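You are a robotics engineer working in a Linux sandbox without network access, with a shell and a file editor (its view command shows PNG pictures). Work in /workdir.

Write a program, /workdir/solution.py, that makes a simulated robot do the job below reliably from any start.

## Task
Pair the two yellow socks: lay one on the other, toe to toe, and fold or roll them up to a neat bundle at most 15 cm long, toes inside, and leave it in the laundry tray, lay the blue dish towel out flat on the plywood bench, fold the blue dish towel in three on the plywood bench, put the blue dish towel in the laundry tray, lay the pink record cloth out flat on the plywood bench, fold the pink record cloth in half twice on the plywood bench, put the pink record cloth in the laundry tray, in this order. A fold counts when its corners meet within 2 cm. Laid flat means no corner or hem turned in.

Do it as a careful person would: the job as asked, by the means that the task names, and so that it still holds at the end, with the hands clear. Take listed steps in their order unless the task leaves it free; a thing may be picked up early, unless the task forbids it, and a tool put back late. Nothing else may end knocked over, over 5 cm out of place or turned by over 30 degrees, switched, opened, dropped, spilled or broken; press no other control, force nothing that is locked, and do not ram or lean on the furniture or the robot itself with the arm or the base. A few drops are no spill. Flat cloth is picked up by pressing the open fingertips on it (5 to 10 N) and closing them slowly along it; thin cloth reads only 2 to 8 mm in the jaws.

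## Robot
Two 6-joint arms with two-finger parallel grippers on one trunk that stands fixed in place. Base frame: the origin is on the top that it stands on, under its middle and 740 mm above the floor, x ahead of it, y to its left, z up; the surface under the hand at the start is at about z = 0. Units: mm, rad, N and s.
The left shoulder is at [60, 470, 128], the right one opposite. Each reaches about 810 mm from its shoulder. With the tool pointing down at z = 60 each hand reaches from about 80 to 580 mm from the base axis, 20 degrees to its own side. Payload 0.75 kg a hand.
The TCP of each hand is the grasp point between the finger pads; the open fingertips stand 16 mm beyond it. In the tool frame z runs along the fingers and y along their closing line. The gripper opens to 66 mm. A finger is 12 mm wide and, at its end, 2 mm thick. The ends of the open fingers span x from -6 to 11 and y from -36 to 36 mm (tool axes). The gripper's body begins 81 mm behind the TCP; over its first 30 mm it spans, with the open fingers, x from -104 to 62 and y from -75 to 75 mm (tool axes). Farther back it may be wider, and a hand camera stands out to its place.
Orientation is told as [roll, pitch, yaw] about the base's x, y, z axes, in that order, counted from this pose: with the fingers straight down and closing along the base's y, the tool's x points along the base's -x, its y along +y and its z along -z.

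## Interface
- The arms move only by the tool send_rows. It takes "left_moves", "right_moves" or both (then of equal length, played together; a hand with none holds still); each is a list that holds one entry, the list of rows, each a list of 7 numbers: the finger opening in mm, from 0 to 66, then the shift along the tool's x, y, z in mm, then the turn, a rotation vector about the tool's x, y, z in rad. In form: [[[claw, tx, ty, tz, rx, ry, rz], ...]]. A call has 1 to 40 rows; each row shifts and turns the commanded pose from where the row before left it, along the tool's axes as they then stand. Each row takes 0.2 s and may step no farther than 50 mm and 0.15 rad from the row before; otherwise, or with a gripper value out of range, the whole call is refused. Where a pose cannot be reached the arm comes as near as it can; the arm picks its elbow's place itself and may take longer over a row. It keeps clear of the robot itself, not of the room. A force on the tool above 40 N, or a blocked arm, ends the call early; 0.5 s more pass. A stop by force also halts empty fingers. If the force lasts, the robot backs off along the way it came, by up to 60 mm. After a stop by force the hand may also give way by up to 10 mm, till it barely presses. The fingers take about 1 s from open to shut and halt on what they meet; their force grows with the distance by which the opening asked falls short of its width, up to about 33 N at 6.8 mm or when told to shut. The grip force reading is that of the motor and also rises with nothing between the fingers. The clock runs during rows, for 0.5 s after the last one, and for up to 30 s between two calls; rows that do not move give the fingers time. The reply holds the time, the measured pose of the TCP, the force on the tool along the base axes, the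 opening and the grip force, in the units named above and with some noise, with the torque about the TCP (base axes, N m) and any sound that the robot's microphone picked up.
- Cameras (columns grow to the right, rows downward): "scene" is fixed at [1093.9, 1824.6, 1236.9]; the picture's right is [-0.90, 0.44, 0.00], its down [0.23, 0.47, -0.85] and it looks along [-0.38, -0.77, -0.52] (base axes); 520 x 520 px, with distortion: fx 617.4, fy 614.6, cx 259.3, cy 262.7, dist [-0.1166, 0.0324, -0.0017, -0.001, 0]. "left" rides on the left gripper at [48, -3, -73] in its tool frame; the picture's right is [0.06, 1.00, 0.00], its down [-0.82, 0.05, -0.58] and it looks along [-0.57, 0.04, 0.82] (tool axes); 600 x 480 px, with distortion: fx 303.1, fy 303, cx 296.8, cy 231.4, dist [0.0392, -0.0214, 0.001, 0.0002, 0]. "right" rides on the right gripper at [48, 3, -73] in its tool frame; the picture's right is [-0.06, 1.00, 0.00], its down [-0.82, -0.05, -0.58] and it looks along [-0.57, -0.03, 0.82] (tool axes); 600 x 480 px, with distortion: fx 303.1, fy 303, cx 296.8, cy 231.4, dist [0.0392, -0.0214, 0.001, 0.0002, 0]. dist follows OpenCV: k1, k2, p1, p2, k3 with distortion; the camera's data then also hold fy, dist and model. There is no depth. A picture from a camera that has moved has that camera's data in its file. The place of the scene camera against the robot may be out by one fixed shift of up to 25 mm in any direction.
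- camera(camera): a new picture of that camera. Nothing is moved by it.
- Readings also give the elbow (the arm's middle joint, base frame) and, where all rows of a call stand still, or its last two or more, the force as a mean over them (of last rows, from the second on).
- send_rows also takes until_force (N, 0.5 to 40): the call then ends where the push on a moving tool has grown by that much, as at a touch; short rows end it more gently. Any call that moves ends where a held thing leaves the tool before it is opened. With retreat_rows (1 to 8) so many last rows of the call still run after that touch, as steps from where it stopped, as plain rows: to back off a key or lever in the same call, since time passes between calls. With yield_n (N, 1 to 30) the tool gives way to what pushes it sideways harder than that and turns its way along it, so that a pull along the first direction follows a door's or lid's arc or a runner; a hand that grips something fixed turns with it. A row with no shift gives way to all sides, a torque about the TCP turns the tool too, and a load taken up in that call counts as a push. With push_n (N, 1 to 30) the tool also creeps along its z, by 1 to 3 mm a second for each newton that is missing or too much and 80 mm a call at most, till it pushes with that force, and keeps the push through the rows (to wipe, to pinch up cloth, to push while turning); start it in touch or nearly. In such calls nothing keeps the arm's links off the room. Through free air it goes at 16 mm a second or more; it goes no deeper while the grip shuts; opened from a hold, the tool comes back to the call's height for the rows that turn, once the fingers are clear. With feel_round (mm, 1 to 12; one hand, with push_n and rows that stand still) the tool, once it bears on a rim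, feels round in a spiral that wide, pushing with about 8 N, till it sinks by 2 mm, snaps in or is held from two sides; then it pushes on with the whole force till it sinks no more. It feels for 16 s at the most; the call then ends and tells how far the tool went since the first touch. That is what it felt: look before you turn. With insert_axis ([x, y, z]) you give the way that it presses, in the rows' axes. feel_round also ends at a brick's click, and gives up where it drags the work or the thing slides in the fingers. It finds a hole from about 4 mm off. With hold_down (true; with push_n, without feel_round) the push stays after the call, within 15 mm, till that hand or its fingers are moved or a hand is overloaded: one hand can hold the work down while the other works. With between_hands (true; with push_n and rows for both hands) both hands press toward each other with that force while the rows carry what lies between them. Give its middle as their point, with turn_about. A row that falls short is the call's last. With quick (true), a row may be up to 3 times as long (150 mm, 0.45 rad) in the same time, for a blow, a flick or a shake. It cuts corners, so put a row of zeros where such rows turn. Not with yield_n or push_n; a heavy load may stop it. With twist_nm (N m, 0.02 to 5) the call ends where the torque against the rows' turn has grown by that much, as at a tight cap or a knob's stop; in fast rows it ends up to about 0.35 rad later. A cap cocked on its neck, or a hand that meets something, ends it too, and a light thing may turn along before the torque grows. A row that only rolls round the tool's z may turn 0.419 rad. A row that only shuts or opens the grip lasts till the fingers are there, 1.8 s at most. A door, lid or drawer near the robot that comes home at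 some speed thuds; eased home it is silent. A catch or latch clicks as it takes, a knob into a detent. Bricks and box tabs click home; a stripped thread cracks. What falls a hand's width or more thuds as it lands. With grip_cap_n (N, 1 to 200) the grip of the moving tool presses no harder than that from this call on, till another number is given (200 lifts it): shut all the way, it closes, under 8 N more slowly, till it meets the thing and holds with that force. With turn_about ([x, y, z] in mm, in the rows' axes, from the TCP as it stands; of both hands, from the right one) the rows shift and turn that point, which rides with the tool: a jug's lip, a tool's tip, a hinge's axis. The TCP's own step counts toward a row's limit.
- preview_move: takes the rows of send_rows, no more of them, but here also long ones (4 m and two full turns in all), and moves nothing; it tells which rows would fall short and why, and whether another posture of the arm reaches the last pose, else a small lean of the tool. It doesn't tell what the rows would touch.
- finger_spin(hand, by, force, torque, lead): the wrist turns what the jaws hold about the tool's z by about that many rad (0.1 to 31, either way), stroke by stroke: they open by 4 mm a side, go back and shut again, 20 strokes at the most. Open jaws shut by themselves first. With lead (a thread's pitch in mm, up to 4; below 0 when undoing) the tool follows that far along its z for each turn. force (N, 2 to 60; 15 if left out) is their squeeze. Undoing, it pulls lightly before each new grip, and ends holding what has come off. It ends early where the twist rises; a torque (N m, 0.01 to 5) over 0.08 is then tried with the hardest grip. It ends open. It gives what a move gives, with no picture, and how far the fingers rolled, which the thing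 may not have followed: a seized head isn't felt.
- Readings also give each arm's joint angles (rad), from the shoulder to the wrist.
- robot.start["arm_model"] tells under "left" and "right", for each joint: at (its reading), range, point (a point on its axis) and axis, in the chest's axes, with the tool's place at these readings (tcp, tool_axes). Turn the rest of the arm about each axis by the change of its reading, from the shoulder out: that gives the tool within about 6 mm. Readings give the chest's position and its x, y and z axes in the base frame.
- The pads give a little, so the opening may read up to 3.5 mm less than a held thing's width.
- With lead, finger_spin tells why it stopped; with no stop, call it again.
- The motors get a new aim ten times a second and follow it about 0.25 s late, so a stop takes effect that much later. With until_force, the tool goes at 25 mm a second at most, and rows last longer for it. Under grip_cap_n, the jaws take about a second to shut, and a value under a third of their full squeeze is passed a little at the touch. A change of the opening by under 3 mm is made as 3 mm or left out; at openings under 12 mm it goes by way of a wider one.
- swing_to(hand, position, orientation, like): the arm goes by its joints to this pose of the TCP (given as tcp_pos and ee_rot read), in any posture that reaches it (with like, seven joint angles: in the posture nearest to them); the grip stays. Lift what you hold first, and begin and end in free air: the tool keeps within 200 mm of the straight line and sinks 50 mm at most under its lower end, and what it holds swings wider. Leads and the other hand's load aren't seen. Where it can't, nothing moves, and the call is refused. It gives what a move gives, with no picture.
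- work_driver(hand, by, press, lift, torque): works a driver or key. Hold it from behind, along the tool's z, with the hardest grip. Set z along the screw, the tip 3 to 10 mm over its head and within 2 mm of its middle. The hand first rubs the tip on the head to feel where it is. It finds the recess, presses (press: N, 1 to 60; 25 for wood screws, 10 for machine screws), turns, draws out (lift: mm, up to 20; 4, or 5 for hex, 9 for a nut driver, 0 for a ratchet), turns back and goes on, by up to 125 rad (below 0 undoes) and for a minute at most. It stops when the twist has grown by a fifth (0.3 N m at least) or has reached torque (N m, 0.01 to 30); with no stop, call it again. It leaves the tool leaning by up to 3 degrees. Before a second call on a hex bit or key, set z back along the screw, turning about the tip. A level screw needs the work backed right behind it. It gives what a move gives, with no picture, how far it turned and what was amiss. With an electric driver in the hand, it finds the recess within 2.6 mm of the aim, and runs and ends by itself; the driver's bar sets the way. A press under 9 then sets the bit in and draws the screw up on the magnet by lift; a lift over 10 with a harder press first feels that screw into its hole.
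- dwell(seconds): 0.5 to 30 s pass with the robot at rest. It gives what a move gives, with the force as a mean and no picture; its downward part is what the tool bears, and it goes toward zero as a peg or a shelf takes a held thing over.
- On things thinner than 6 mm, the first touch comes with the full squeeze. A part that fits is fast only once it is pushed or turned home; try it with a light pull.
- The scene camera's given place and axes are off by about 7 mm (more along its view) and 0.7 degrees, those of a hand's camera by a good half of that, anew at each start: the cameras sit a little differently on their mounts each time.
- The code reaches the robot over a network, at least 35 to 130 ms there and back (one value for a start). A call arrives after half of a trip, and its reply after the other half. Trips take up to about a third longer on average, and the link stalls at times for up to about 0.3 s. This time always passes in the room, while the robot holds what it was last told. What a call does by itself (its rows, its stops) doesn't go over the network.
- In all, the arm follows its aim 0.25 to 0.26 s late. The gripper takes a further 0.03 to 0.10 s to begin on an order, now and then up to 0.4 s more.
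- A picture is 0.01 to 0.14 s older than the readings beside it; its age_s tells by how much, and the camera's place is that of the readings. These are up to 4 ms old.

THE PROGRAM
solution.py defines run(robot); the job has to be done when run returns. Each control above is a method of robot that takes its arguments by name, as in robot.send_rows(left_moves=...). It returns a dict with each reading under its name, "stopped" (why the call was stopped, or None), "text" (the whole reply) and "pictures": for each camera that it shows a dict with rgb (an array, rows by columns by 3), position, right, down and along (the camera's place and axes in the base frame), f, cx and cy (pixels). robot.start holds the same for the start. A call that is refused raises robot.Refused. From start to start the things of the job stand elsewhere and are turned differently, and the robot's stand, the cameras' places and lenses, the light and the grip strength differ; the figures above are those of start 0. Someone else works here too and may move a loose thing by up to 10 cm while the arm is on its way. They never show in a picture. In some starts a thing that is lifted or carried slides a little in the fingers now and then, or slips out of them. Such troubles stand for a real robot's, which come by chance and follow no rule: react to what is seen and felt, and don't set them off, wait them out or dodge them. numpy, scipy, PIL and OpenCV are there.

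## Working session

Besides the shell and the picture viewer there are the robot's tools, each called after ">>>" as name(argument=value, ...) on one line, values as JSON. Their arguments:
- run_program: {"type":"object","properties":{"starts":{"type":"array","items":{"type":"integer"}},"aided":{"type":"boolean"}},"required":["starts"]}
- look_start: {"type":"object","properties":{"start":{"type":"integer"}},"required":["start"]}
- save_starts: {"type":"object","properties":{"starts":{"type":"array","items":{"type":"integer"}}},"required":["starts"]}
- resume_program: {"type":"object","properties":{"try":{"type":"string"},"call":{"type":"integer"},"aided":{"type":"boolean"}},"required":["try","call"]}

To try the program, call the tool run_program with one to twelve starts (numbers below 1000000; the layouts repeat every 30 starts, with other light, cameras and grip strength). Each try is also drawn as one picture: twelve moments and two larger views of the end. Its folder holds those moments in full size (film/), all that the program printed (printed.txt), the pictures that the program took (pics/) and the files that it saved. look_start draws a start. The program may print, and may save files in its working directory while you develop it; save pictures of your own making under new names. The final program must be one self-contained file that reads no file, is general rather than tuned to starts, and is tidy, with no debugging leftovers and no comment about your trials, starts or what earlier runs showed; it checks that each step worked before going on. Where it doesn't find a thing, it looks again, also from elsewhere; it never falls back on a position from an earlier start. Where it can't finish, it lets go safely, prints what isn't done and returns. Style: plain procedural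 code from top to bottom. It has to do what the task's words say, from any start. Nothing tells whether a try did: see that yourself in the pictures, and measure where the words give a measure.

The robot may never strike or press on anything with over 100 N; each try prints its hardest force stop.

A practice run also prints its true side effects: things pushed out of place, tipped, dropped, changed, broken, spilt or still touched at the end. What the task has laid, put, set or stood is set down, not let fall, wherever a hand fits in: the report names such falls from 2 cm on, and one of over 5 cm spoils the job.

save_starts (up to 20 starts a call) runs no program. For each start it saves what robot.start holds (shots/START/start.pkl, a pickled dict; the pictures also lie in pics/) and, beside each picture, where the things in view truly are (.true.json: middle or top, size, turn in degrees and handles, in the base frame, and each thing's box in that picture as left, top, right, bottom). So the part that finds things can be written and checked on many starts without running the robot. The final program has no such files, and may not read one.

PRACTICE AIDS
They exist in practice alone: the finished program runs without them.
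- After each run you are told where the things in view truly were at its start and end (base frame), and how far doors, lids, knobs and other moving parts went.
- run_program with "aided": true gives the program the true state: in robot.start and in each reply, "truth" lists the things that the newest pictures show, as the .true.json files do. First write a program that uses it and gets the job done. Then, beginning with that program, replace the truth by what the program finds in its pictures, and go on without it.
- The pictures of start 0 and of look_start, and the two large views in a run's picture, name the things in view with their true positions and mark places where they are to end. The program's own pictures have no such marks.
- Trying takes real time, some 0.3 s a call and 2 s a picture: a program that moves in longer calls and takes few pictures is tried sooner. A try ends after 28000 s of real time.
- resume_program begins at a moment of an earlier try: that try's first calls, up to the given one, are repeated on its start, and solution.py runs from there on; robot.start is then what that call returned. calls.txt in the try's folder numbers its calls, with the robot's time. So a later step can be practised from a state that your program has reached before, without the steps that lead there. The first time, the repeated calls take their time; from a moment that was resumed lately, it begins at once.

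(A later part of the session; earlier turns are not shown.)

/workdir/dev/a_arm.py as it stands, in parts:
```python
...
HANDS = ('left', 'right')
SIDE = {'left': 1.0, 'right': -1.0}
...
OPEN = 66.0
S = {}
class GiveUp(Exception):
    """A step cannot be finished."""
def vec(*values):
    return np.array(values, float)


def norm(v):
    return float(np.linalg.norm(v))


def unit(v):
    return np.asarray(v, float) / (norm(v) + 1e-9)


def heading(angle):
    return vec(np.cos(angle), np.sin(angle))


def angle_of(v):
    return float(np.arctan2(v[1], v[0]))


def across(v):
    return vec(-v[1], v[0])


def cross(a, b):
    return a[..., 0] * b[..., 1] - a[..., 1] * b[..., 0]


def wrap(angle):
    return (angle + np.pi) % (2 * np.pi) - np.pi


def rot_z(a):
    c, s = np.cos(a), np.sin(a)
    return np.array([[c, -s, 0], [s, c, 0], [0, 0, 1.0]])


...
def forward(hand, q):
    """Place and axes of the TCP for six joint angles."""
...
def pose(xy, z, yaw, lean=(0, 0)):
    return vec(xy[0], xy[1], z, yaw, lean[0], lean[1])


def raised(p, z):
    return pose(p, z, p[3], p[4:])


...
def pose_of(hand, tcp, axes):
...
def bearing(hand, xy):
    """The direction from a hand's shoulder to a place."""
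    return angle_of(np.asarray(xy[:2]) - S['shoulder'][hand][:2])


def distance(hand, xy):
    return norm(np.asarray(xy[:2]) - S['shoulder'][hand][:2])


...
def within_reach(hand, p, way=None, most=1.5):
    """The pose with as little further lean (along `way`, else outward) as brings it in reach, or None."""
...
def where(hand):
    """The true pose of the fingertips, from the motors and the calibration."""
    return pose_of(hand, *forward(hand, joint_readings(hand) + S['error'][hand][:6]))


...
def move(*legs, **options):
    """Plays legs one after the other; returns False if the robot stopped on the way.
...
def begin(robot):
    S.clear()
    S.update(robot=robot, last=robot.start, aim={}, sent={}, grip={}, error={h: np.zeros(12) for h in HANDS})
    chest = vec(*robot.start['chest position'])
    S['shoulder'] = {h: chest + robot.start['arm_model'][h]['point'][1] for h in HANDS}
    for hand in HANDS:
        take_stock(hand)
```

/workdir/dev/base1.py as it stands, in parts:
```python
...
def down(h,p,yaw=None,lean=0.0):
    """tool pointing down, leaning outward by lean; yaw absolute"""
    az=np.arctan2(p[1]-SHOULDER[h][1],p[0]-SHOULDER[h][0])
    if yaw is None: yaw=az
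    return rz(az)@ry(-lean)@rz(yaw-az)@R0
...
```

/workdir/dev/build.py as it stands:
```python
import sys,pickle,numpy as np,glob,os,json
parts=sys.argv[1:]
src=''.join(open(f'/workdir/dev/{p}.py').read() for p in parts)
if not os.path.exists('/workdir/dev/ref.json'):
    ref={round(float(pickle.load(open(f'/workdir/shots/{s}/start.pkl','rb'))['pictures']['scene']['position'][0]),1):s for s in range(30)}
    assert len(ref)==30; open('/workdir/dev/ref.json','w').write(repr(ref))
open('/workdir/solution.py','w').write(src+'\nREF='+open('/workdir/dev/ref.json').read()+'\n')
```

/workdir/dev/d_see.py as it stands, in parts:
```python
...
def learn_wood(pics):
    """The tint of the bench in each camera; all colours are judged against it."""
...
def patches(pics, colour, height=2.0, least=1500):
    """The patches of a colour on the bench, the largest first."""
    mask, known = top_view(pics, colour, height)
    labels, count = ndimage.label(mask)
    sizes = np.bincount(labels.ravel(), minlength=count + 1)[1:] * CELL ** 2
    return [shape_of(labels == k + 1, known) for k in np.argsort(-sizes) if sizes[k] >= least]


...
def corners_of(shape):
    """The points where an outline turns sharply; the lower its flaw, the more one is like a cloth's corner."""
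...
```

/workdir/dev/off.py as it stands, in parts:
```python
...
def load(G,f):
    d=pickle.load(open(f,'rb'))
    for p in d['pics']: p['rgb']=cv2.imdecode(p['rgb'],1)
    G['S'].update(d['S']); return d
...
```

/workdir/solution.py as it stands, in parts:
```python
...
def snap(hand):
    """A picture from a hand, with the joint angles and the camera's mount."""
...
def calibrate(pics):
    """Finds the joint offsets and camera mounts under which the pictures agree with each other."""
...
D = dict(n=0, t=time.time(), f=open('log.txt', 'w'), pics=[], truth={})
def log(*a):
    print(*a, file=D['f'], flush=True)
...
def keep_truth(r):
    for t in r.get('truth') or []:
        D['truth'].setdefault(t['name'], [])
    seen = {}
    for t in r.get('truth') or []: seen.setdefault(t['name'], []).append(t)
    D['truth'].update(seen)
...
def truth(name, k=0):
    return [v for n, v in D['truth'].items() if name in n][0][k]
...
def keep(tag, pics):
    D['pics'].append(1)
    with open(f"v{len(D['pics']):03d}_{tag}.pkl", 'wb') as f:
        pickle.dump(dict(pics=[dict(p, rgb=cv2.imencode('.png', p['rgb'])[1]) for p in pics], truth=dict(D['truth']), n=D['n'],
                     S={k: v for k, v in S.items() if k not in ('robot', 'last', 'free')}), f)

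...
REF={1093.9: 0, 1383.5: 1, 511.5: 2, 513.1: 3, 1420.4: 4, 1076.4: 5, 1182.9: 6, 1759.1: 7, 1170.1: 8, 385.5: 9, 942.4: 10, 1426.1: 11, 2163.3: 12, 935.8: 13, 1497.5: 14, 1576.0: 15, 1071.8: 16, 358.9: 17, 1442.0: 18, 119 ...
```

View /workdir/pics/v.png

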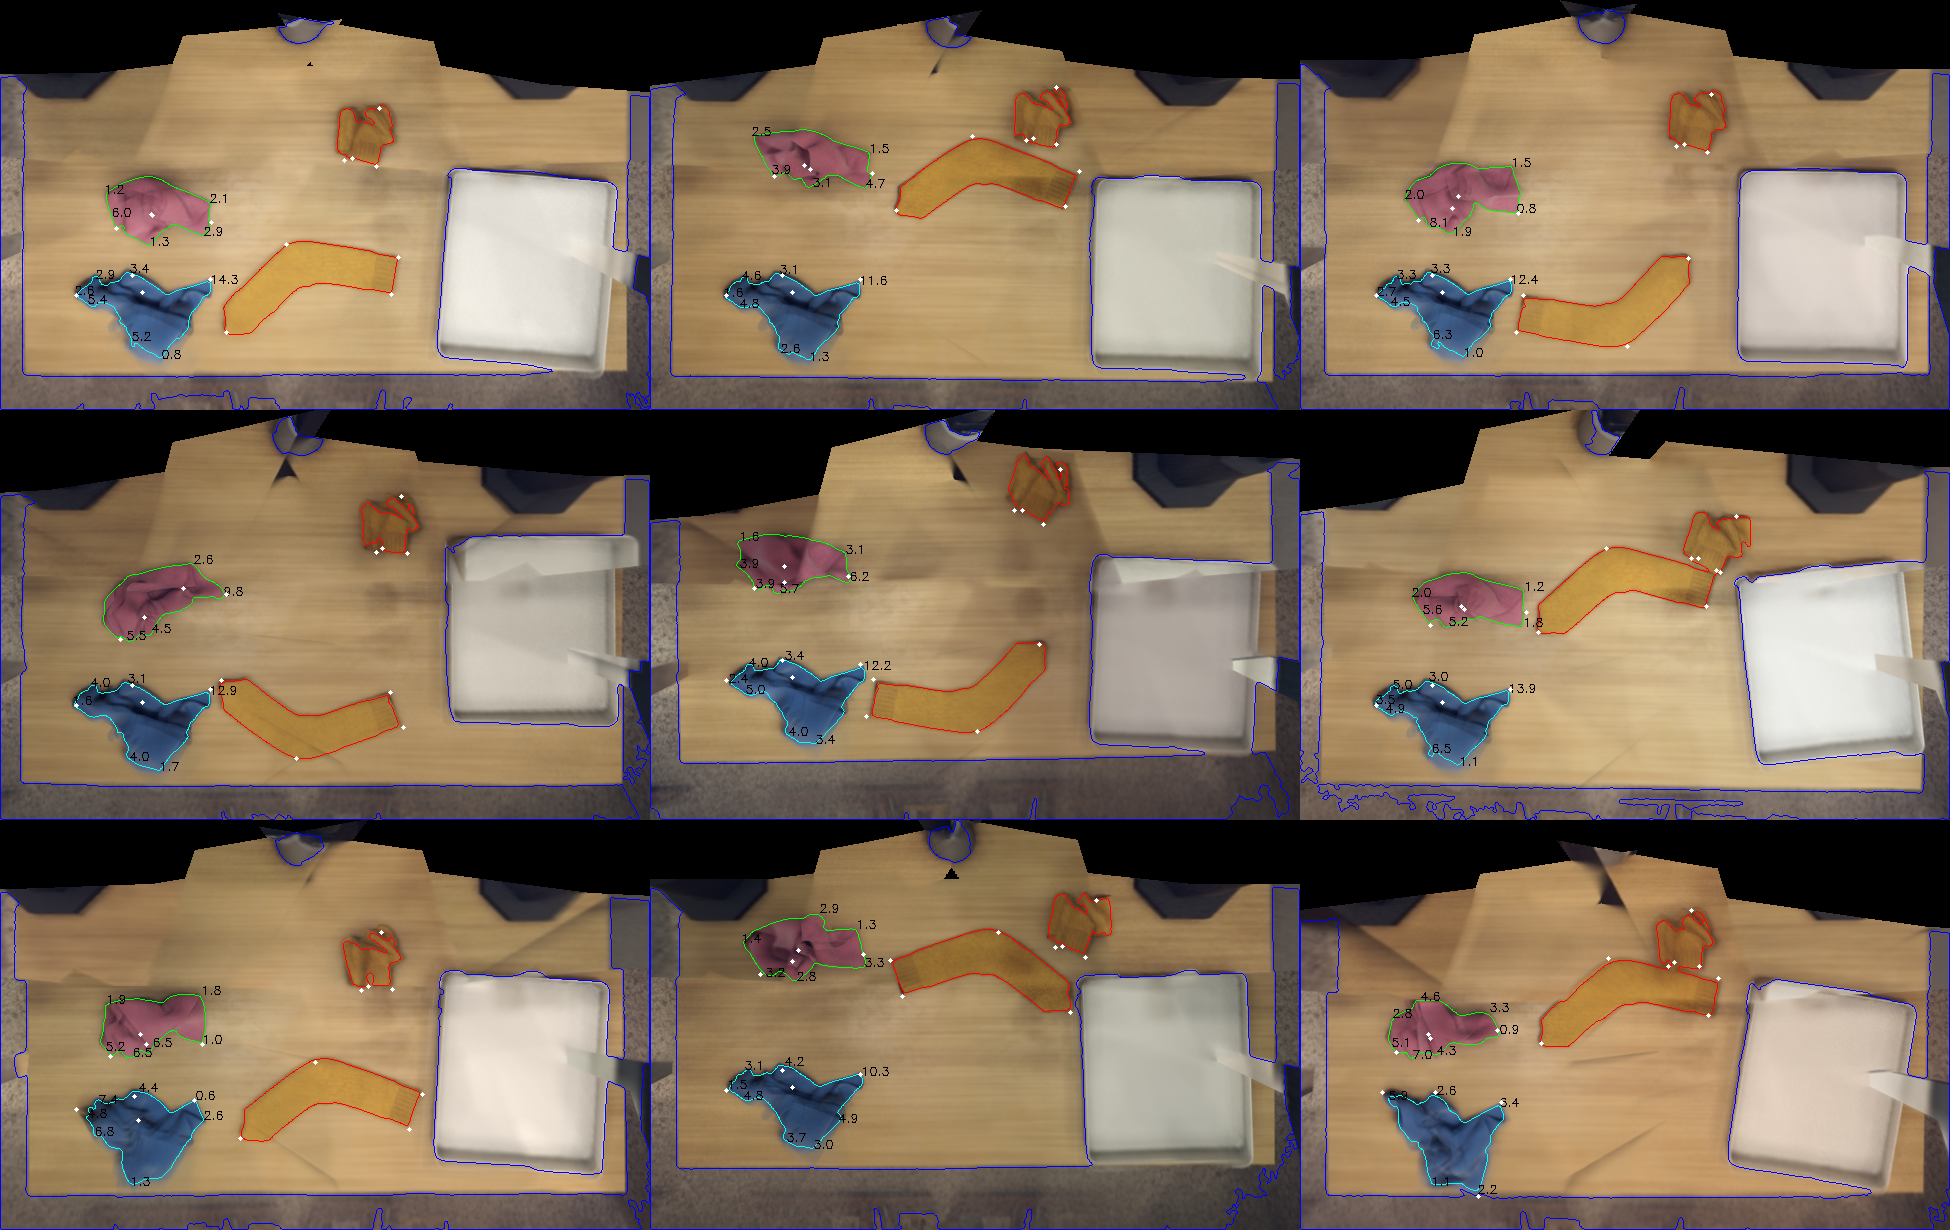

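```bash
cd /workdir; cat > dev/c_hand.py <<'E'

# ---------------------------------------------------------------- going places and looking

SURVEY = [(0.15, -0.15, 1.45, 0, 1.85, 0.15), (0.2, -0.5, 2.0, 0, 1.2, -0.3), (0.7, 0.1, 1.5, 0, 1.55, 0.6),
          (0.5, 0.1, 0.9, 0, 2.1, -0.8), (0.85, 0.15, 0.65, 0, 2.05, 0), (0.6, 0.35, 0.9, 0, 1.9, 0.9),
          (0.6, 0.12, 0.92, 0.7, 1.87, 0.98)]
FAST = 480


def other(hand):
    return HANDS[1 - HANDS.index(hand)]


def posture(hand, q):
    """The pose for joint angles of the right arm, mirrored for the left."""
    return pose_of(hand, *forward(hand, np.array(q) * ([-1, 1, 1, -1, 1, -1] if hand == 'left' else 1)))


def survey():
    """Looks over the whole bench from several poses and calibrates on these pictures."""
    pics = []
    for q in SURVEY:
        move({**{h: posture(h, q) for h in HANDS}, 'speed': FAST}, {'rows': 1})
        pics += [snap(h) for h in HANDS]
    calibrate(pics)
    learn_wood(pics)
    keep('survey', pics)  #DEV
    return pics


def stance(hand, xy, yaw, z=0.0, lean=0.0):
    """A pose in reach with the closing line level and as nearly square to `yaw` as can be."""
    out = bearing(hand, xy)
    off = wrap(2 * (yaw - out)) / 2
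    for share in np.linspace(1, 0, 11):
        way = heading(out + share * off)
        found = within_reach(hand, pose(xy, z, out + share * off, lean * way), way, 0.75 + 0.25 * (1 - share) - lean)
        if found is not None:
            return found
    raise GiveUp('the %s hand cannot reach %s' % (hand, np.round(xy)))


def rest(hand):
    return pose((270, SIDE[hand] * 440), 260, -SIDE[hand] * 0.3)


def travel(goals):
    """Takes empty hands up and over to their poses, and the other hand out of the way if it is idle."""
    goals = dict(goals)
    for hand in HANDS:
        if hand not in goals and S['grip'][hand] > 0 and norm(S['aim'][hand][:2] - goals[other(hand)][:2]) < 420:
            goals[hand] = rest(hand)
    up = {h: raised(S['aim'][h], 110) for h in goals if S['aim'][h][2] < 100}
    legs = [{**up, 'speed': 350}] if up else []
    if not move(*legs, {**goals, 'grip': {h: OPEN for h in goals}, 'speed': FAST}, {'rows': 1}):
        raise GiveUp('a hand was stopped on its way')


def look(goals):
    travel(goals)
    pics = [snap(h) for h in goals]
    keep('look', pics)  #DEV
    return pics


def overview(hands=HANDS, middle=(370, 0)):
    return look({h: pose((middle[0], middle[1] + SIDE[h] * 205), 350, -SIDE[h] * np.pi / 2, (0.1, -SIDE[h] * 0.33)) for h in hands})


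# ---------------------------------------------------------------- pinching and letting go

def holds(hand):
    return S['grip'][hand] == 0 and S['last'][hand + '_opening'] > 0.4


def carry(*legs):
    """Moves with cloth in the hands; returns False as soon as a hand has lost it."""
    held = [h for h in HANDS if holds(h)]
    for leg_count in range(len(legs) + 2):
        if move(*legs):
            break
        if not all(holds(h) for h in held):
            return False
        gaps = [sum(norm(leg[h][:3] - S['aim'][h][:3]) for h in HANDS if h in leg) or np.inf for leg in legs]
        legs = legs[int(np.argmin(gaps)):]
    return all(holds(h) for h in held)


def press(targets, above):
    """Sets the fingertips down on their places with a light force."""
    move({**{h: raised(p, above + S['floor'][h]) for h, p in targets.items()}, 'speed': 300})
    aims = {h: p - np.r_[(where(h) - p)[:2] + 3 * heading(bearing(h, p)), 0, 0, 0, 0] for h, p in targets.items()}
    depth = {h: S['floor'][h] - 6 for h in targets}
    for attempt in range(6):
        move({**{h: raised(aims[h], depth[h]) for h in targets}, 'speed': 100}, {'rows': 1})
        light = [h for h in targets if S['last'][h + '_contact_force'][2] < TUNE['force']]
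        if not light:
            break
        for h in light:
            depth[h] -= 4
    for h in targets:
        S['floor'][h] = float(np.clip(where(h)[2], -10, 8))


def pinch(targets, opening, top=0):
    """Pinches cloth up at the poses; returns whether every hand has it."""
    move({**{h: raised(p, top + 60) for h, p in targets.items()}, 'grip': {h: opening for h in targets}, 'speed': FAST})
    press(targets, top + 16)
    info = {h: f"err={(where(h) - targets[h])[:2].round(0)} z={where(h)[2]:.0f} F={S['last'][h + '_contact_force'][2]}" for h in targets}  #DEV
    t = S['last']['time_s']  #DEV
    for attempt in range(3):
        if move({'grip': {h: 0 for h in targets}}, **TUNE['close']):
            break
    for h in targets: info[h] += f" {state(h)} dt={S['last']['time_s'] - t:.1f}"  #DEV
    weak = [h for h in targets if S['last'][h + '_gripper_force'] < 12]
    if weak:
        tighten(weak)
        for h in weak: info[h] += f" T{TUNE['tight']} {state(h)}"  #DEV
    lifted = {h: raised(p, S['floor'][h] + 45) for h, p in targets.items()}
    for attempt in range(2):
        if move({**lifted, 'grip': {h: 0 for h in targets}, 'speed': 100}):
            break
    log('RES pinch', opening, {h: info[h] + ' -> ' + state(h) for h in targets})  #DEV
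    return all(holds(h) for h in targets)


def let_go(hands, wipe=None, opening=26):
    """Opens the fingers and draws them off, first along the bench by `wipe` to lay the held end down."""
    legs = [{'grip': {h: opening for h in hands}}]
    ends = {h: S['aim'][h] + np.r_[wipe[h] if wipe else (0, 0), 0, 0, 0, 0] for h in hands}
    if wipe:
        legs.append({**ends, 'speed': 120})
    legs.append({**{h: raised(ends[h], ends[h][2] + 70) for h in hands}, 'speed': 200})
    for attempt in range(3):
        if move(*legs):
            break


def set_down(goals, gap=7):
    """Brings held cloth the last bit down to its place, making up for the sag of the arms."""
    goals = {h: raised(p, S['floor'][h] + gap) for h, p in goals.items()}
    miss = {h: np.r_[(where(h) - S['aim'][h])[:3], 0, 0, 0] for h in goals}
    return carry({**{h: goals[h] - miss[h] for h in goals}, 'speed': 100})


def tauten(most):
    """Draws the hands apart till the cloth between them is taut; returns their distance."""
    way = np.r_[unit(S['aim']['left'][:2] - S['aim']['right'][:2]), 0, 0, 0, 0]
    least_lag = np.inf
    while True:
        asked, gap = ((a - b) @ way for a, b in ((S['aim']['left'], S['aim']['right']), (where('left'), where('right'))))
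        log('    taut', round(asked), round(gap), [S['last'][h + '_contact_force'][1] for h in HANDS])  #DEV
        least_lag = min(least_lag, asked - gap)
        if asked - gap > max(least_lag, 0) + 9 or asked > most:
            return gap
        if not carry({h: S['aim'][h] + SIDE[h] * 7 * way for h in HANDS}):
            return None
E
sed -i "s/aim={}, sent={}, grip={}, /aim={}, sent={}, grip={}, floor={h: 2.0 for h in HANDS}, /" dev/a_arm.py
cat > dev/x_common.py <<'E'

import traceback
TUNE = dict(force=7, close={}, tight=0)
def run(robot):
    try: main(robot)
    except Exception: log(traceback.format_exc()); print('crashed, see log')
def setup(robot):
    begin(robot); keep_truth(robot.start)
    return REF[round(float(robot.start['pictures']['scene']['position'][0]), 1)], survey()
def corners(name): return np.array(truth(name)['own_corners'])
def xy(t): return vec(*t[:2])
def state(h): return f"{S['last'][h+'_opening']}/{S['last'][h+'_gripper_force']}"
def tighten(hands):
    TUNE['tight'] = k = (TUNE['tight'] + 1) % 4
    if k == 0: move({'grip': {h: 0 for h in hands}, 'rows': 2})
    if k == 1: move({'grip': {h: 0 for h in hands}}, grip_cap_n=200)
    if k == 2: move({'grip': {h: max(3.2, S['last'][h + '_opening']) for h in hands}}, {'grip': {h: 0 for h in hands}})
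    if k == 3: move({'grip': {h: 0 for h in hands}}, grip_cap_n=28)
def note(tag, name):
    log('RES', tag, 'view', len(D['pics']), *[f"{np.array(t['own_corners']).astype(int).tolist()} open {t['lies_open']} top {t['top_z']}" for n, v in D['truth'].items() if name in n for t in v])
def dump(h, p, goal, z=50):
    travel({h: stance(h, p, bearing(h, p), 110)}); pinch({h: stance(h, p, bearing(h, p))}, 60, 40)
    carry({h: pose(p, 260, S['aim'][h][3]), 'speed': 400}, {h: pose(goal, 300, 0), 'speed': 400}, {h: pose(goal, z, 0), 'speed': 300}); let_go([h], opening=60)
E
cat > dev/x4.py <<'E'

Y0 = 10
def nearest(shapes, p): return min(shapes, key=lambda s: np.linalg.norm(s['line'] - p, axis=1).min())
def tip_of(shape, away):
    line = shape['line']; tip = line[np.argmax(np.where(shape['seen'], np.linalg.norm(line - away, axis=1), 0))]
    body = GRID[shape['mask']]; body = body[np.linalg.norm(body - tip, axis=1) < 50]
    return tip, unit(body.mean(0) - tip)
def take_tip(h, colour, tip, d, V, hem=0):
    op, depth, side = V
    for n in range(3):
        pics = look({h: stance(h, tip + 10 * d, angle_of(d) + 1.57, 170)})
        sh = nearest(patches(pics, colour), tip); sh['seen'] &= np.linalg.norm(sh['line'] - tip, axis=1) < 50
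        tip, d = tip_of(sh, tip + 200 * d); p, dd = tip, d
        cs = [c for c in corners_of(sh) if norm(c['at'] - tip) < 15]
        log('RES tip', tip.round(0), [(round(c['flaw'], 1), round(c['angle'], 2)) for c in cs]); note('tip', colour)
        if hem and cs:
            e = cs[0]['hems'][0]; p, dd = cs[0]['at'] + hem * e, across(e)
        if pinch({h: stance(h, p + (depth + 5 + 8 * n - op / 2) * dd, angle_of(dd) + 1.57)}, op): return True
        let_go([h])
    raise GiveUp('tip')
def hem_pose(h, at, e, n, V):
    op, depth, side = V
    return stance(h, at + side * e + (depth - op / 2) * n, angle_of(e), lean=0.15)
def take_corners(colour, want, V):
    """want: hand -> (place, along the hem, inward)"""
    pics = look({h: raised(hem_pose(h, *w, V), 170) for h, w in want.items()}); T = {}
    for pic in pics:
        h = pic['hand']; at, e, n = want[h]
        cs = [c for s in patches([pic], colour) for c in corners_of(s) if norm(c['at'] - at) < 40]
        if cs:
            c = min(cs, key=lambda c: norm(c['at'] - at)); e2 = max(c['hems'], key=lambda v: v @ e)
            log('    refine', h, (c['at'] - at).round(0), round(c['flaw'], 1)); at = c['at']
            if e2 @ e > 0.9: e = e2; n = across(e) * np.sign(across(e) @ n)
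        T[h] = hem_pose(h, at, e, n, V)
    return pinch(T, V[0])
def both(x, half, z, lean=0.2, tilt=0): return {h: pose((x, Y0 + SIDE[h] * half), z, -SIDE[h] * np.pi / 2, (tilt, -SIDE[h] * lean)) for h in HANDS}
def lay(direction, W, L, V, wipe):
    stub = V[1]; a, b = (150, 170 + L - stub) if direction > 0 else (185 + L, 165 + stub)
    carry({**both(np.clip(np.mean([S['aim'][h][0] for h in HANDS]), 260, 450), W / 2 - 50, L - 60), 'speed': 300})
    gap = tauten(W + 10); log('RES gap', gap); w = gap / 2 + 3
    carry(both(a, w, L + 5), {'rows': 2}); S['robot'].camera(camera='scene'); note('held', 'blue' if L > 350 else 'pink')
    n = L - stub
    carry(both(a + direction * 0.25 * n, w, 0.93 * n), both(a + direction * 0.6 * n, w, 0.62 * n), both(b - direction * 35, w, 55), both(b - direction * 10, w, 25))
    set_down(both(b, w, 0)); log('RES put', [where(h)[:3].round(0) for h in HANDS])
    let_go(HANDS, {h: vec(direction * wipe, 0) for h in HANDS} if wipe else None)
def end_corners(shape, direction):
    line = shape['line']; P = {h: line[np.argmax(direction * line[:, 0] + SIDE[h] * line[:, 1])] for h in HANDS}
    e = unit(P['right'] - P['left']); n = -across(e) * direction
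    return {h: (P[h], SIDE[h] * e, n) for h in HANDS}
def fold(colour, direction, share, V, wipe, tilt):
    sh = patches(overview(), colour)[0]; note('before fold', colour)
    want, far = end_corners(sh, -direction), end_corners(sh, direction)
    if not take_corners(colour, want, V): log('RES fold pinch failed'); let_go(HANDS); return
    A = {h: S['aim'][h] for h in HANDS}; goal = {h: want[h][0] + share * (far[h][0] - want[h][0]) for h in HANDS}
    B = {h: pose(goal[h] + V[2] * want[h][1] - (V[1] - 8) * want[h][2], 25, A[h][3], A[h][4:] - tilt * want[h][2]) for h in HANDS}
    F = norm(B['left'][:2] - A['left'][:2]) / 2
    carry(*[{**{h: raised(A[h] + (B[h] - A[h]) * (1 - np.cos(a)) / 2, 25 + 0.6 * F * np.sin(a)) for h in HANDS}, 'speed': 180} for a in np.linspace(0, np.pi, 7)[1:]])
    set_down(B, 12); log('RES fold goal', [goal[h].round(0) for h in HANDS], 'hand', [where(h)[:3].round(0) for h in HANDS], V, wipe, tilt)
    let_go(HANDS, {h: wipe * want[h][2] for h in HANDS} if wipe else None)
    overview(); note('folded', colour)
def cloth(colour, k, pics):
    blue = colour == 'blue'; W, L = (270, 390) if blue else (290, 290); diag = np.hypot(W, L); V = VS[k % len(VS)]
    for t in list(D['truth']['yellow sock']): 
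        p = xy(t['neck'] if t['lies_open'] > 0.9 else t['centre']); dump('left', p, (440, 450))
    if blue:
        sh = patches(pics, 'pink')[0]; p = sh['centre'] - vec(0, 30); shift = sh['line'][:, 1].max() + 310
        travel({'right': stance('right', p, 0, 110)}); pinch({'right': stance('right', p, 0)}, 60, 50)
        carry({'right': pose(p - vec(max(p[0] - 320, 0), shift), 25, 0)}); let_go(['right'], opening=60)
    sh = patches(pics, colour)[0]; tip, d = tip_of(sh, sh['centre'] - vec(0, 60))
    a = vec(170, 130) if blue else vec(200, 130); b = vec(560, -310) if blue else vec(420, -350); n = diag - 30
    for it in range(4):
        take_tip('right', colour, tip, d, (56, 38, 0)); travel({'left': rest('left')})
        yaw = angle_of(b - a) + np.pi / 2; P = lambda s, z: {'right': pose(a + s * unit(b - a), z, yaw)}
        ok = carry({'right': pose(S['aim']['right'][:2] * 0.5 + vec(170, -40), n - 40, yaw), 'speed': 300}, {**P(0, n + 25), 'speed': 300}, {'rows': 2}, P(0.3 * n, 0.93 * n), P(0.8 * n, 0.58 * n), P(norm(b - a), 30))
        sh = patches(overview(['left'], (330, 40)), colour)[0]; tip, d = tip_of(sh, b); length = norm(tip - where('right')[:2])
        note(f'trail {ok} length {length:.0f} tip {tip.round(0)} hand {where("right")[:2].round(0)}', colour)
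        if ok and length > diag - 85: break
        let_go(['right'])
    take_tip('left', colour, tip, d, (56, 38, 0), 0 if blue else 65)
    carry(both(280, length / 2 - 70, 270, 0.6)); gap = tauten(diag + 20); w = gap / 2 + 2; log('RES diagonal', gap)
    h0 = 235 if blue else 220
    carry(both(150, w, h0, 0.6), {'rows': 2}); S['robot'].camera(camera='scene'); note('diag held', colour)
    carry(both(220, w, 0.9 * h0, 0.6), both(350, w, 0.5 * h0, 0.5), both(470, w, 25, 0.4)); let_go(['left'])
    sh = patches(overview(['left'], (330, 0)), colour)[0]; A = where('right')[:2]; note('diag laid', colour)
    cs = corners_of(sh); log('RES cands', [(c['at'].round(0), round(norm(c['at'] - A)), round(c['flaw'], 1)) for c in cs], A.round(0))
    c = min(cs, key=lambda c: abs(norm(c['at'] - A) - W + 25) / 25 + c['flaw'] + (c['at'][0] - 250) / 80)
    e = max(c['hems'], key=lambda v: v @ (A - c['at'])); nn = across(e) * np.sign(across(e) @ c['inward'])
    for it in range(3):
        if take_corners(colour, {'left': (c['at'], e, nn)}, V if it == 0 else (60, 45, 18)): break
        let_go(['left'])
    lay(-1, W, L, V, 35)
    direction = 1
    for it in range(3):
        sh = patches(overview(), colour)[0]; note(f'laid area {sh["area"]}', colour)
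        if it and truth(colour)['lies_open'] > 0.96 and it > 1: break
        V = VS[(k + it + 1) % len(VS)]
        if take_corners(colour, end_corners(sh, direction), V): lay(direction, W, L, V, 35 * ((k + it) % 2)); direction = -direction
        else: set_down({h: S['aim'][h] for h in HANDS}); let_go(HANDS)
    fold(colour, -1, 2 / 3 if blue else 1, VS[k % len(VS)], 35 * (k % 2), 0.4 * (k // 2 % 2))
    if blue: fold(colour, 1, 1, VS[(k + 1) % len(VS)], 35 * (1 - k % 2), 0.4 * (k // 2 % 2))
def socks(k, pics):
    op, depth, _ = VS[k % len(VS)]
    def sock(i): return sorted(D['truth']['yellow sock'], key=lambda t: -t['centre'][0])[i]
    def ends(t): C = np.array(t['own_corners'])[:, :2]; return np.array([C[0], C[2:].mean(0)]), C[1], xy(t['neck'])
    def end_pose(h, p, neck, toe): d = unit(neck - p); return stance(h, p + (depth + 10 * toe - op / 2) * d, angle_of(d) + 1.57)
    def transfer(t, E2, z):
        E, heel, neck = ends(t); ids = dict(zip(HANDS, np.argsort(-E[:, 1]))); T = {h: end_pose(h, E[i], neck, i == 0) for h, i in ids.items()}
        travel({h: raised(T[h], 110) for h in HANDS})
        if not pinch(T, op): log('RES transfer pinch failed')
        turn = angle_of(E2[1] - E2[0]) - angle_of(E[1] - E[0]); R = rot_z(turn)[:2, :2]; side = R @ unit(heel - E.mean(0))
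        F = {h: stance(h, E2.mean(0) + R @ (T[h][:2] - E.mean(0)), T[h][3] + turn) for h in HANDS}
        off = lambda s, z: {h: raised(F[h], z) + np.r_[s * side, 0, 0, 0, 0] for h in HANDS}
        carry({h: raised(T[h], 140) for h in HANDS}, off(50, 135), off(30, 70), off(3, 25)); set_down(F, z)
        let_go(HANDS, {h: 35 * R @ unit(E[ids[h]] - neck) for h in HANDS} if k % 2 else None); overview(); note('transfer', 'sock')
    E, heel, neck = ends(sock(0))
    if E[:, 0].mean() < 480: transfer(sock(0), E + vec(500 - E[:, 0].mean(), 0), 8)
    E, heel, neck = ends(sock(0)); hand_ = np.sign(cross(E[1] - E[0], heel - E[0])); toe_side = np.sign(E[0, 1] - E[1, 1])
    for it in range(4):
        E2, heel2, neck2 = ends(sock(1)); chir = np.sign(cross(E2[1] - E2[0], heel2 - E2[0]))
        if it > 1 and sock(1)['lies_open'] > 0.85 and chir == hand_ and np.sign(E2[0, 1] - E2[1, 1]) == toe_side: break
        i = (1, 0, 1, 0)[it] if k < 2 else (0, 1, 0, 1)[it]; s = toe_side * (1 if i == 0 else -1); h = 'left' if it == 0 else HANDS[int(s < 0)]
        T = end_pose(h, E2[i], neck2, i == 0); travel({h: raised(T, 120)})
        if not pinch({h: T}, op + 6, 30 if it == 0 else 0): let_go([h]); overview(); continue
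        yaw = T[3] + angle_of((0, -s)) - angle_of(neck2 - E2[i]) + np.pi * (it > 0 and chir != hand_)
        a, b = vec(270, 30 - s * 190), vec(270, 30 + s * 160); mid = bearing(h, (270, 30)); yaw = mid + wrap(yaw - mid); n = 345
        P = lambda t, z: {h: pose(a + t * unit(b - a), z, yaw)}
        try:
            carry({h: pose((270, 30), 330, T[3]), 'speed': 300}, {h: pose((270, 30), 400, yaw)}, P(-20, n + 30), {'rows': 2}); S['robot'].camera(camera='scene'); note(f'hung by {i} {h} yaw {yaw:.2f}', 'sock')
            carry(P(0.25 * n, 0.95 * n), P(0.65 * n, 0.62 * n), P(335, 55), P(350, 25)); set_down(P(358, 0))
        except GiveUp as e: log('RES', e); carry({h: pose((270, 30), 30, T[3])})
        let_go([h], {h: vec(0, 35 * s)} if k % 2 else None); overview(); note('trailed', 'sock')
    transfer(sock(0), ends(sock(1))[0], 14)
    E, heel, neck = ends(sock(1)); h = 'left'; d = unit(neck - E[0]); leg = unit(E[1] - neck)
    toe = np.mean([ends(sock(i))[0][0] for i in (0, 1)], 0)
    T = end_pose(h, toe, neck, 1); travel({h: raised(T, 120)}); pinch({h: T}, op + 6, 10); A = S['aim'][h]
    goal = E[1] - (depth + 10 + 15) * leg; B = stance(h, goal, angle_of(leg) + 1.57, 30); B[3] = A[3] + wrap(2 * (B[3] - A[3])) / 2
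    carry(*[{h: raised(A + (B - A) * (1 - np.cos(a)) / 2, 30 + 100 * np.sin(a)), 'speed': 180} for a in np.linspace(0, np.pi, 7)[1:]])
    set_down({h: B}, 22); let_go([h], {h: 35 * leg} if k % 2 else None, 34); overview(); note('foot folded', 'sock')
    T = stance(h, E[1] - (52 - 33) * leg, angle_of(leg) + 1.57); travel({h: raised(T, 120)}); pinch({h: T}, 66, 20)
    yaw = T[3] + angle_of((0, -1)) - angle_of(-leg); tray = xy(truth('laundry')['centre']); mid = bearing(h, tray); flip = abs(wrap(yaw - mid)) > 1.6; s = -1 if flip else 1; yaw = mid + wrap(yaw + np.pi * flip - mid)
    P = lambda t, z: {h: pose(tray + vec(-60, s * t), z, yaw)}
    carry({h: raised(T, 270)}, P(-70, 250), P(-65, 190), {'rows': 2}); S['robot'].camera(camera='scene'); note('hung', 'sock')
    carry(P(-30, 170), P(35, 120), P(40, 95), P(0, 70), P(-40, 40)); let_go([h], None, 50)
    look({h: pose(tray + vec(-60, 0), 220, 0)}); note('bundle', 'sock')
VS = [(50, 35, 14), (42, 30, 14), (60, 42, 16), (50, 27, 12)]
def main(robot):
    s, pics = setup(robot); k = s // 3 % 4; TUNE['tight'] = k
    if k == 3: TUNE['close'] = dict(grip_cap_n=30)
    if s % 3 == 0: cloth('blue', k, pics)
    if s % 3 == 1: cloth('pink', k, pics)
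    if s % 3 == 2: socks(k, pics)
E
cat > dev/dry.py <<'E'
"""dry run against a kinematic stand-in with a still, painted bench, to catch crashes"""
import sys,pickle,json,os,numpy as np,runpy,cv2
from scipy.spatial.transform import Rotation as Rot
s=sys.argv[1]; st=pickle.load(open(f'/workdir/shots/{s}/start.pkl','rb'))
st['truth']=json.load(open(f'/workdir/shots/{s}/pics/000_scene.true.json'))['things']
os.makedirs('/tmp/dry',exist_ok=True); os.chdir('/tmp/dry')
g=runpy.run_path('/workdir/solution.py'); G=g['run'].__globals__
R0=np.diag([-1.,1,-1])
bench=np.zeros((900,1400,3),np.uint8); bench[:]=(190,160,115)
def paint(pts,c): cv2.fillPoly(bench,[np.int32([(y+700,x) for x,y in pts])],c)
paint([(280,280),(610,280),(610,600),(280,600)],(225,225,225))
for a in sys.argv[2:]:
    if a=='blue': paint([(170,-130),(560,-130),(560,140),(170,140)],(60,100,160)); paint([(250,-200),(330,-200),(330,-380),(250,-380)],(175,95,115))
    if a=='pink': paint([(170,-130),(460,-130),(460,160),(170,160)],(175,95,115))
def frames(r,h): return np.array(r[h+'_tcp_pos'],float),Rot.from_euler('xyz',r[h+'_ee_rot']).as_matrix()@R0
class Robot:
    Refused=RuntimeError
    def __init__(s): s.start=st; s.r=dict(st,text='')
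    def send_rows(s,**k):
        r=dict(s.r)
        for h in ('left','right'):
            for row in k.get(h+'_moves',[[]])[0]:
                m=3 if k.get('quick') else 1
                assert np.linalg.norm(row[1:4])<=50*m and np.linalg.norm(row[4:])<=0.15*m and 0<=row[0]<=66,row
                p,R=frames(r,h); p=p+R@row[1:4]; R=R@Rot.from_rotvec(row[4:]).as_matrix()
                r[h+'_tcp_pos']=p; r[h+'_ee_rot']=Rot.from_matrix(R@R0).as_euler('xyz'); q=G['inverse'](h,p,R); q[[0,3,5]]*=-G['SIDE'][h]
                r[h+'_joint angles']=np.insert(q,2,0); r[h+'_opening']=max(row[0],2); r[h+'_contact_force']=[0,0,10]; r[h+'_gripper_force']=20*(row[0]==0)
        r['time_s']=round(r['time_s']+0.55+0.2*len(k.get('left_moves',k.get('right_moves'))[0]),1); s.r=r; return r
    def camera(s,camera):
        if camera=='scene': return st
        c=dict(st['pictures'][camera]); p0,R_0=frames(st,camera); p,R=frames(s.r,camera); M=R@R_0.T
        c['position']=p+M@(np.array(c['position'])-p0)
        for k in ('right','down','along'): c[k]=M@c[k]
        u,v=np.meshgrid(np.arange(600.),np.arange(480.)); d=((u-c['cx'])/c['f'])[...,None]*c['right']+((v-c['cy'])/c['f'])[...,None]*c['down']+c['along']
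        P=c['position']+d*(c['position'][2]/np.maximum(-d[...,2:],1e-3)); c['dist']=[0]*5
        c['rgb']=cv2.remap(bench,np.float32(P[...,1]+700),np.float32(P[...,0]),1)
        return dict(pictures={camera:c},truth=st['truth'])
def cal(p):
    f=np.full((480,600),255,np.uint8)
    for o in G['FINGER_OUTLINES']: cv2.fillPoly(f,[np.array(o)],0)
    G['S']['free']=dict(left=f,right=f)
G['calibrate']=cal; G['keep']=lambda*a:0
g['run'](Robot())
E
python3 dev/build.py a_arm b_cam d_see c_hand z_dev x_common x4; for a in "0 blue" "6 blue" "1 pink" "7 pink" 2 5 8 11; do python3 dev/dry.py $a; tail -2 /tmp/dry/log.txt | cut -c1-200; grep -o " t=[0-9.]*" /tmp/dry/log.txt | tail -1; done
```

```text
crashed, see log
IndexError: list index out of range

 t=31.7
crashed, see log
IndexError: list index out of range

 t=31.2
[171] cam right
RES folded view 0 [[313, -353, 1], [290, -291, 1], [306, -155, 1], [298, -281, 20]] open 0.26 top 53.0
 t=163.9
[171] cam right
RES folded view 0 [[409, -364, 1], [386, -307, 1], [420, -170, 1], [344, -284, 41]] open 0.31 top 50.0
 t=163.9
[108] cam left
RES bundle view 0 [[477, -115, 6], [652, 10, 2], [621, 232, 3], [547, 217, 6]] open 1.0 top 10.0 [[177, 242, 8], [259, 167, 1], [287, 208, 2], [260, 151, 13]] open 0.38 top 43.0
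 t=132.0
[108] cam left
RES bundle view 0 [[427, 178, 6], [602, 54, 2], [572, -168, 3], [498, -154, 6]] open 1.0 top 10.0 [[78, 221, 8], [160, 144, 1], [188, 186, 2], [160, 129, 13]] open 0.37 top 43.0
 t=131.3
[108] cam left
RES bundle view 0 [[493, -112, 6], [656, 29, 2], [605, 247, 3], [533, 225, 6]] open 1.0 top 10.0 [[169, 176, 7], [277, 142, 1], [284, 192, 2], [284, 128, 13]] open 0.39 top 43.0
 t=127.1
[120] cam left
RES bundle view 0 [[343, 241, 6], [184, 96, 2], [241, -121, 3], [312, -97, 6]] open 1.0 top 10.0 [[121, 291, 8], [212, 225, 1], [234, 270, 2], [214, 210, 13]] open 0.38 top 43.0
 t=142.2
```

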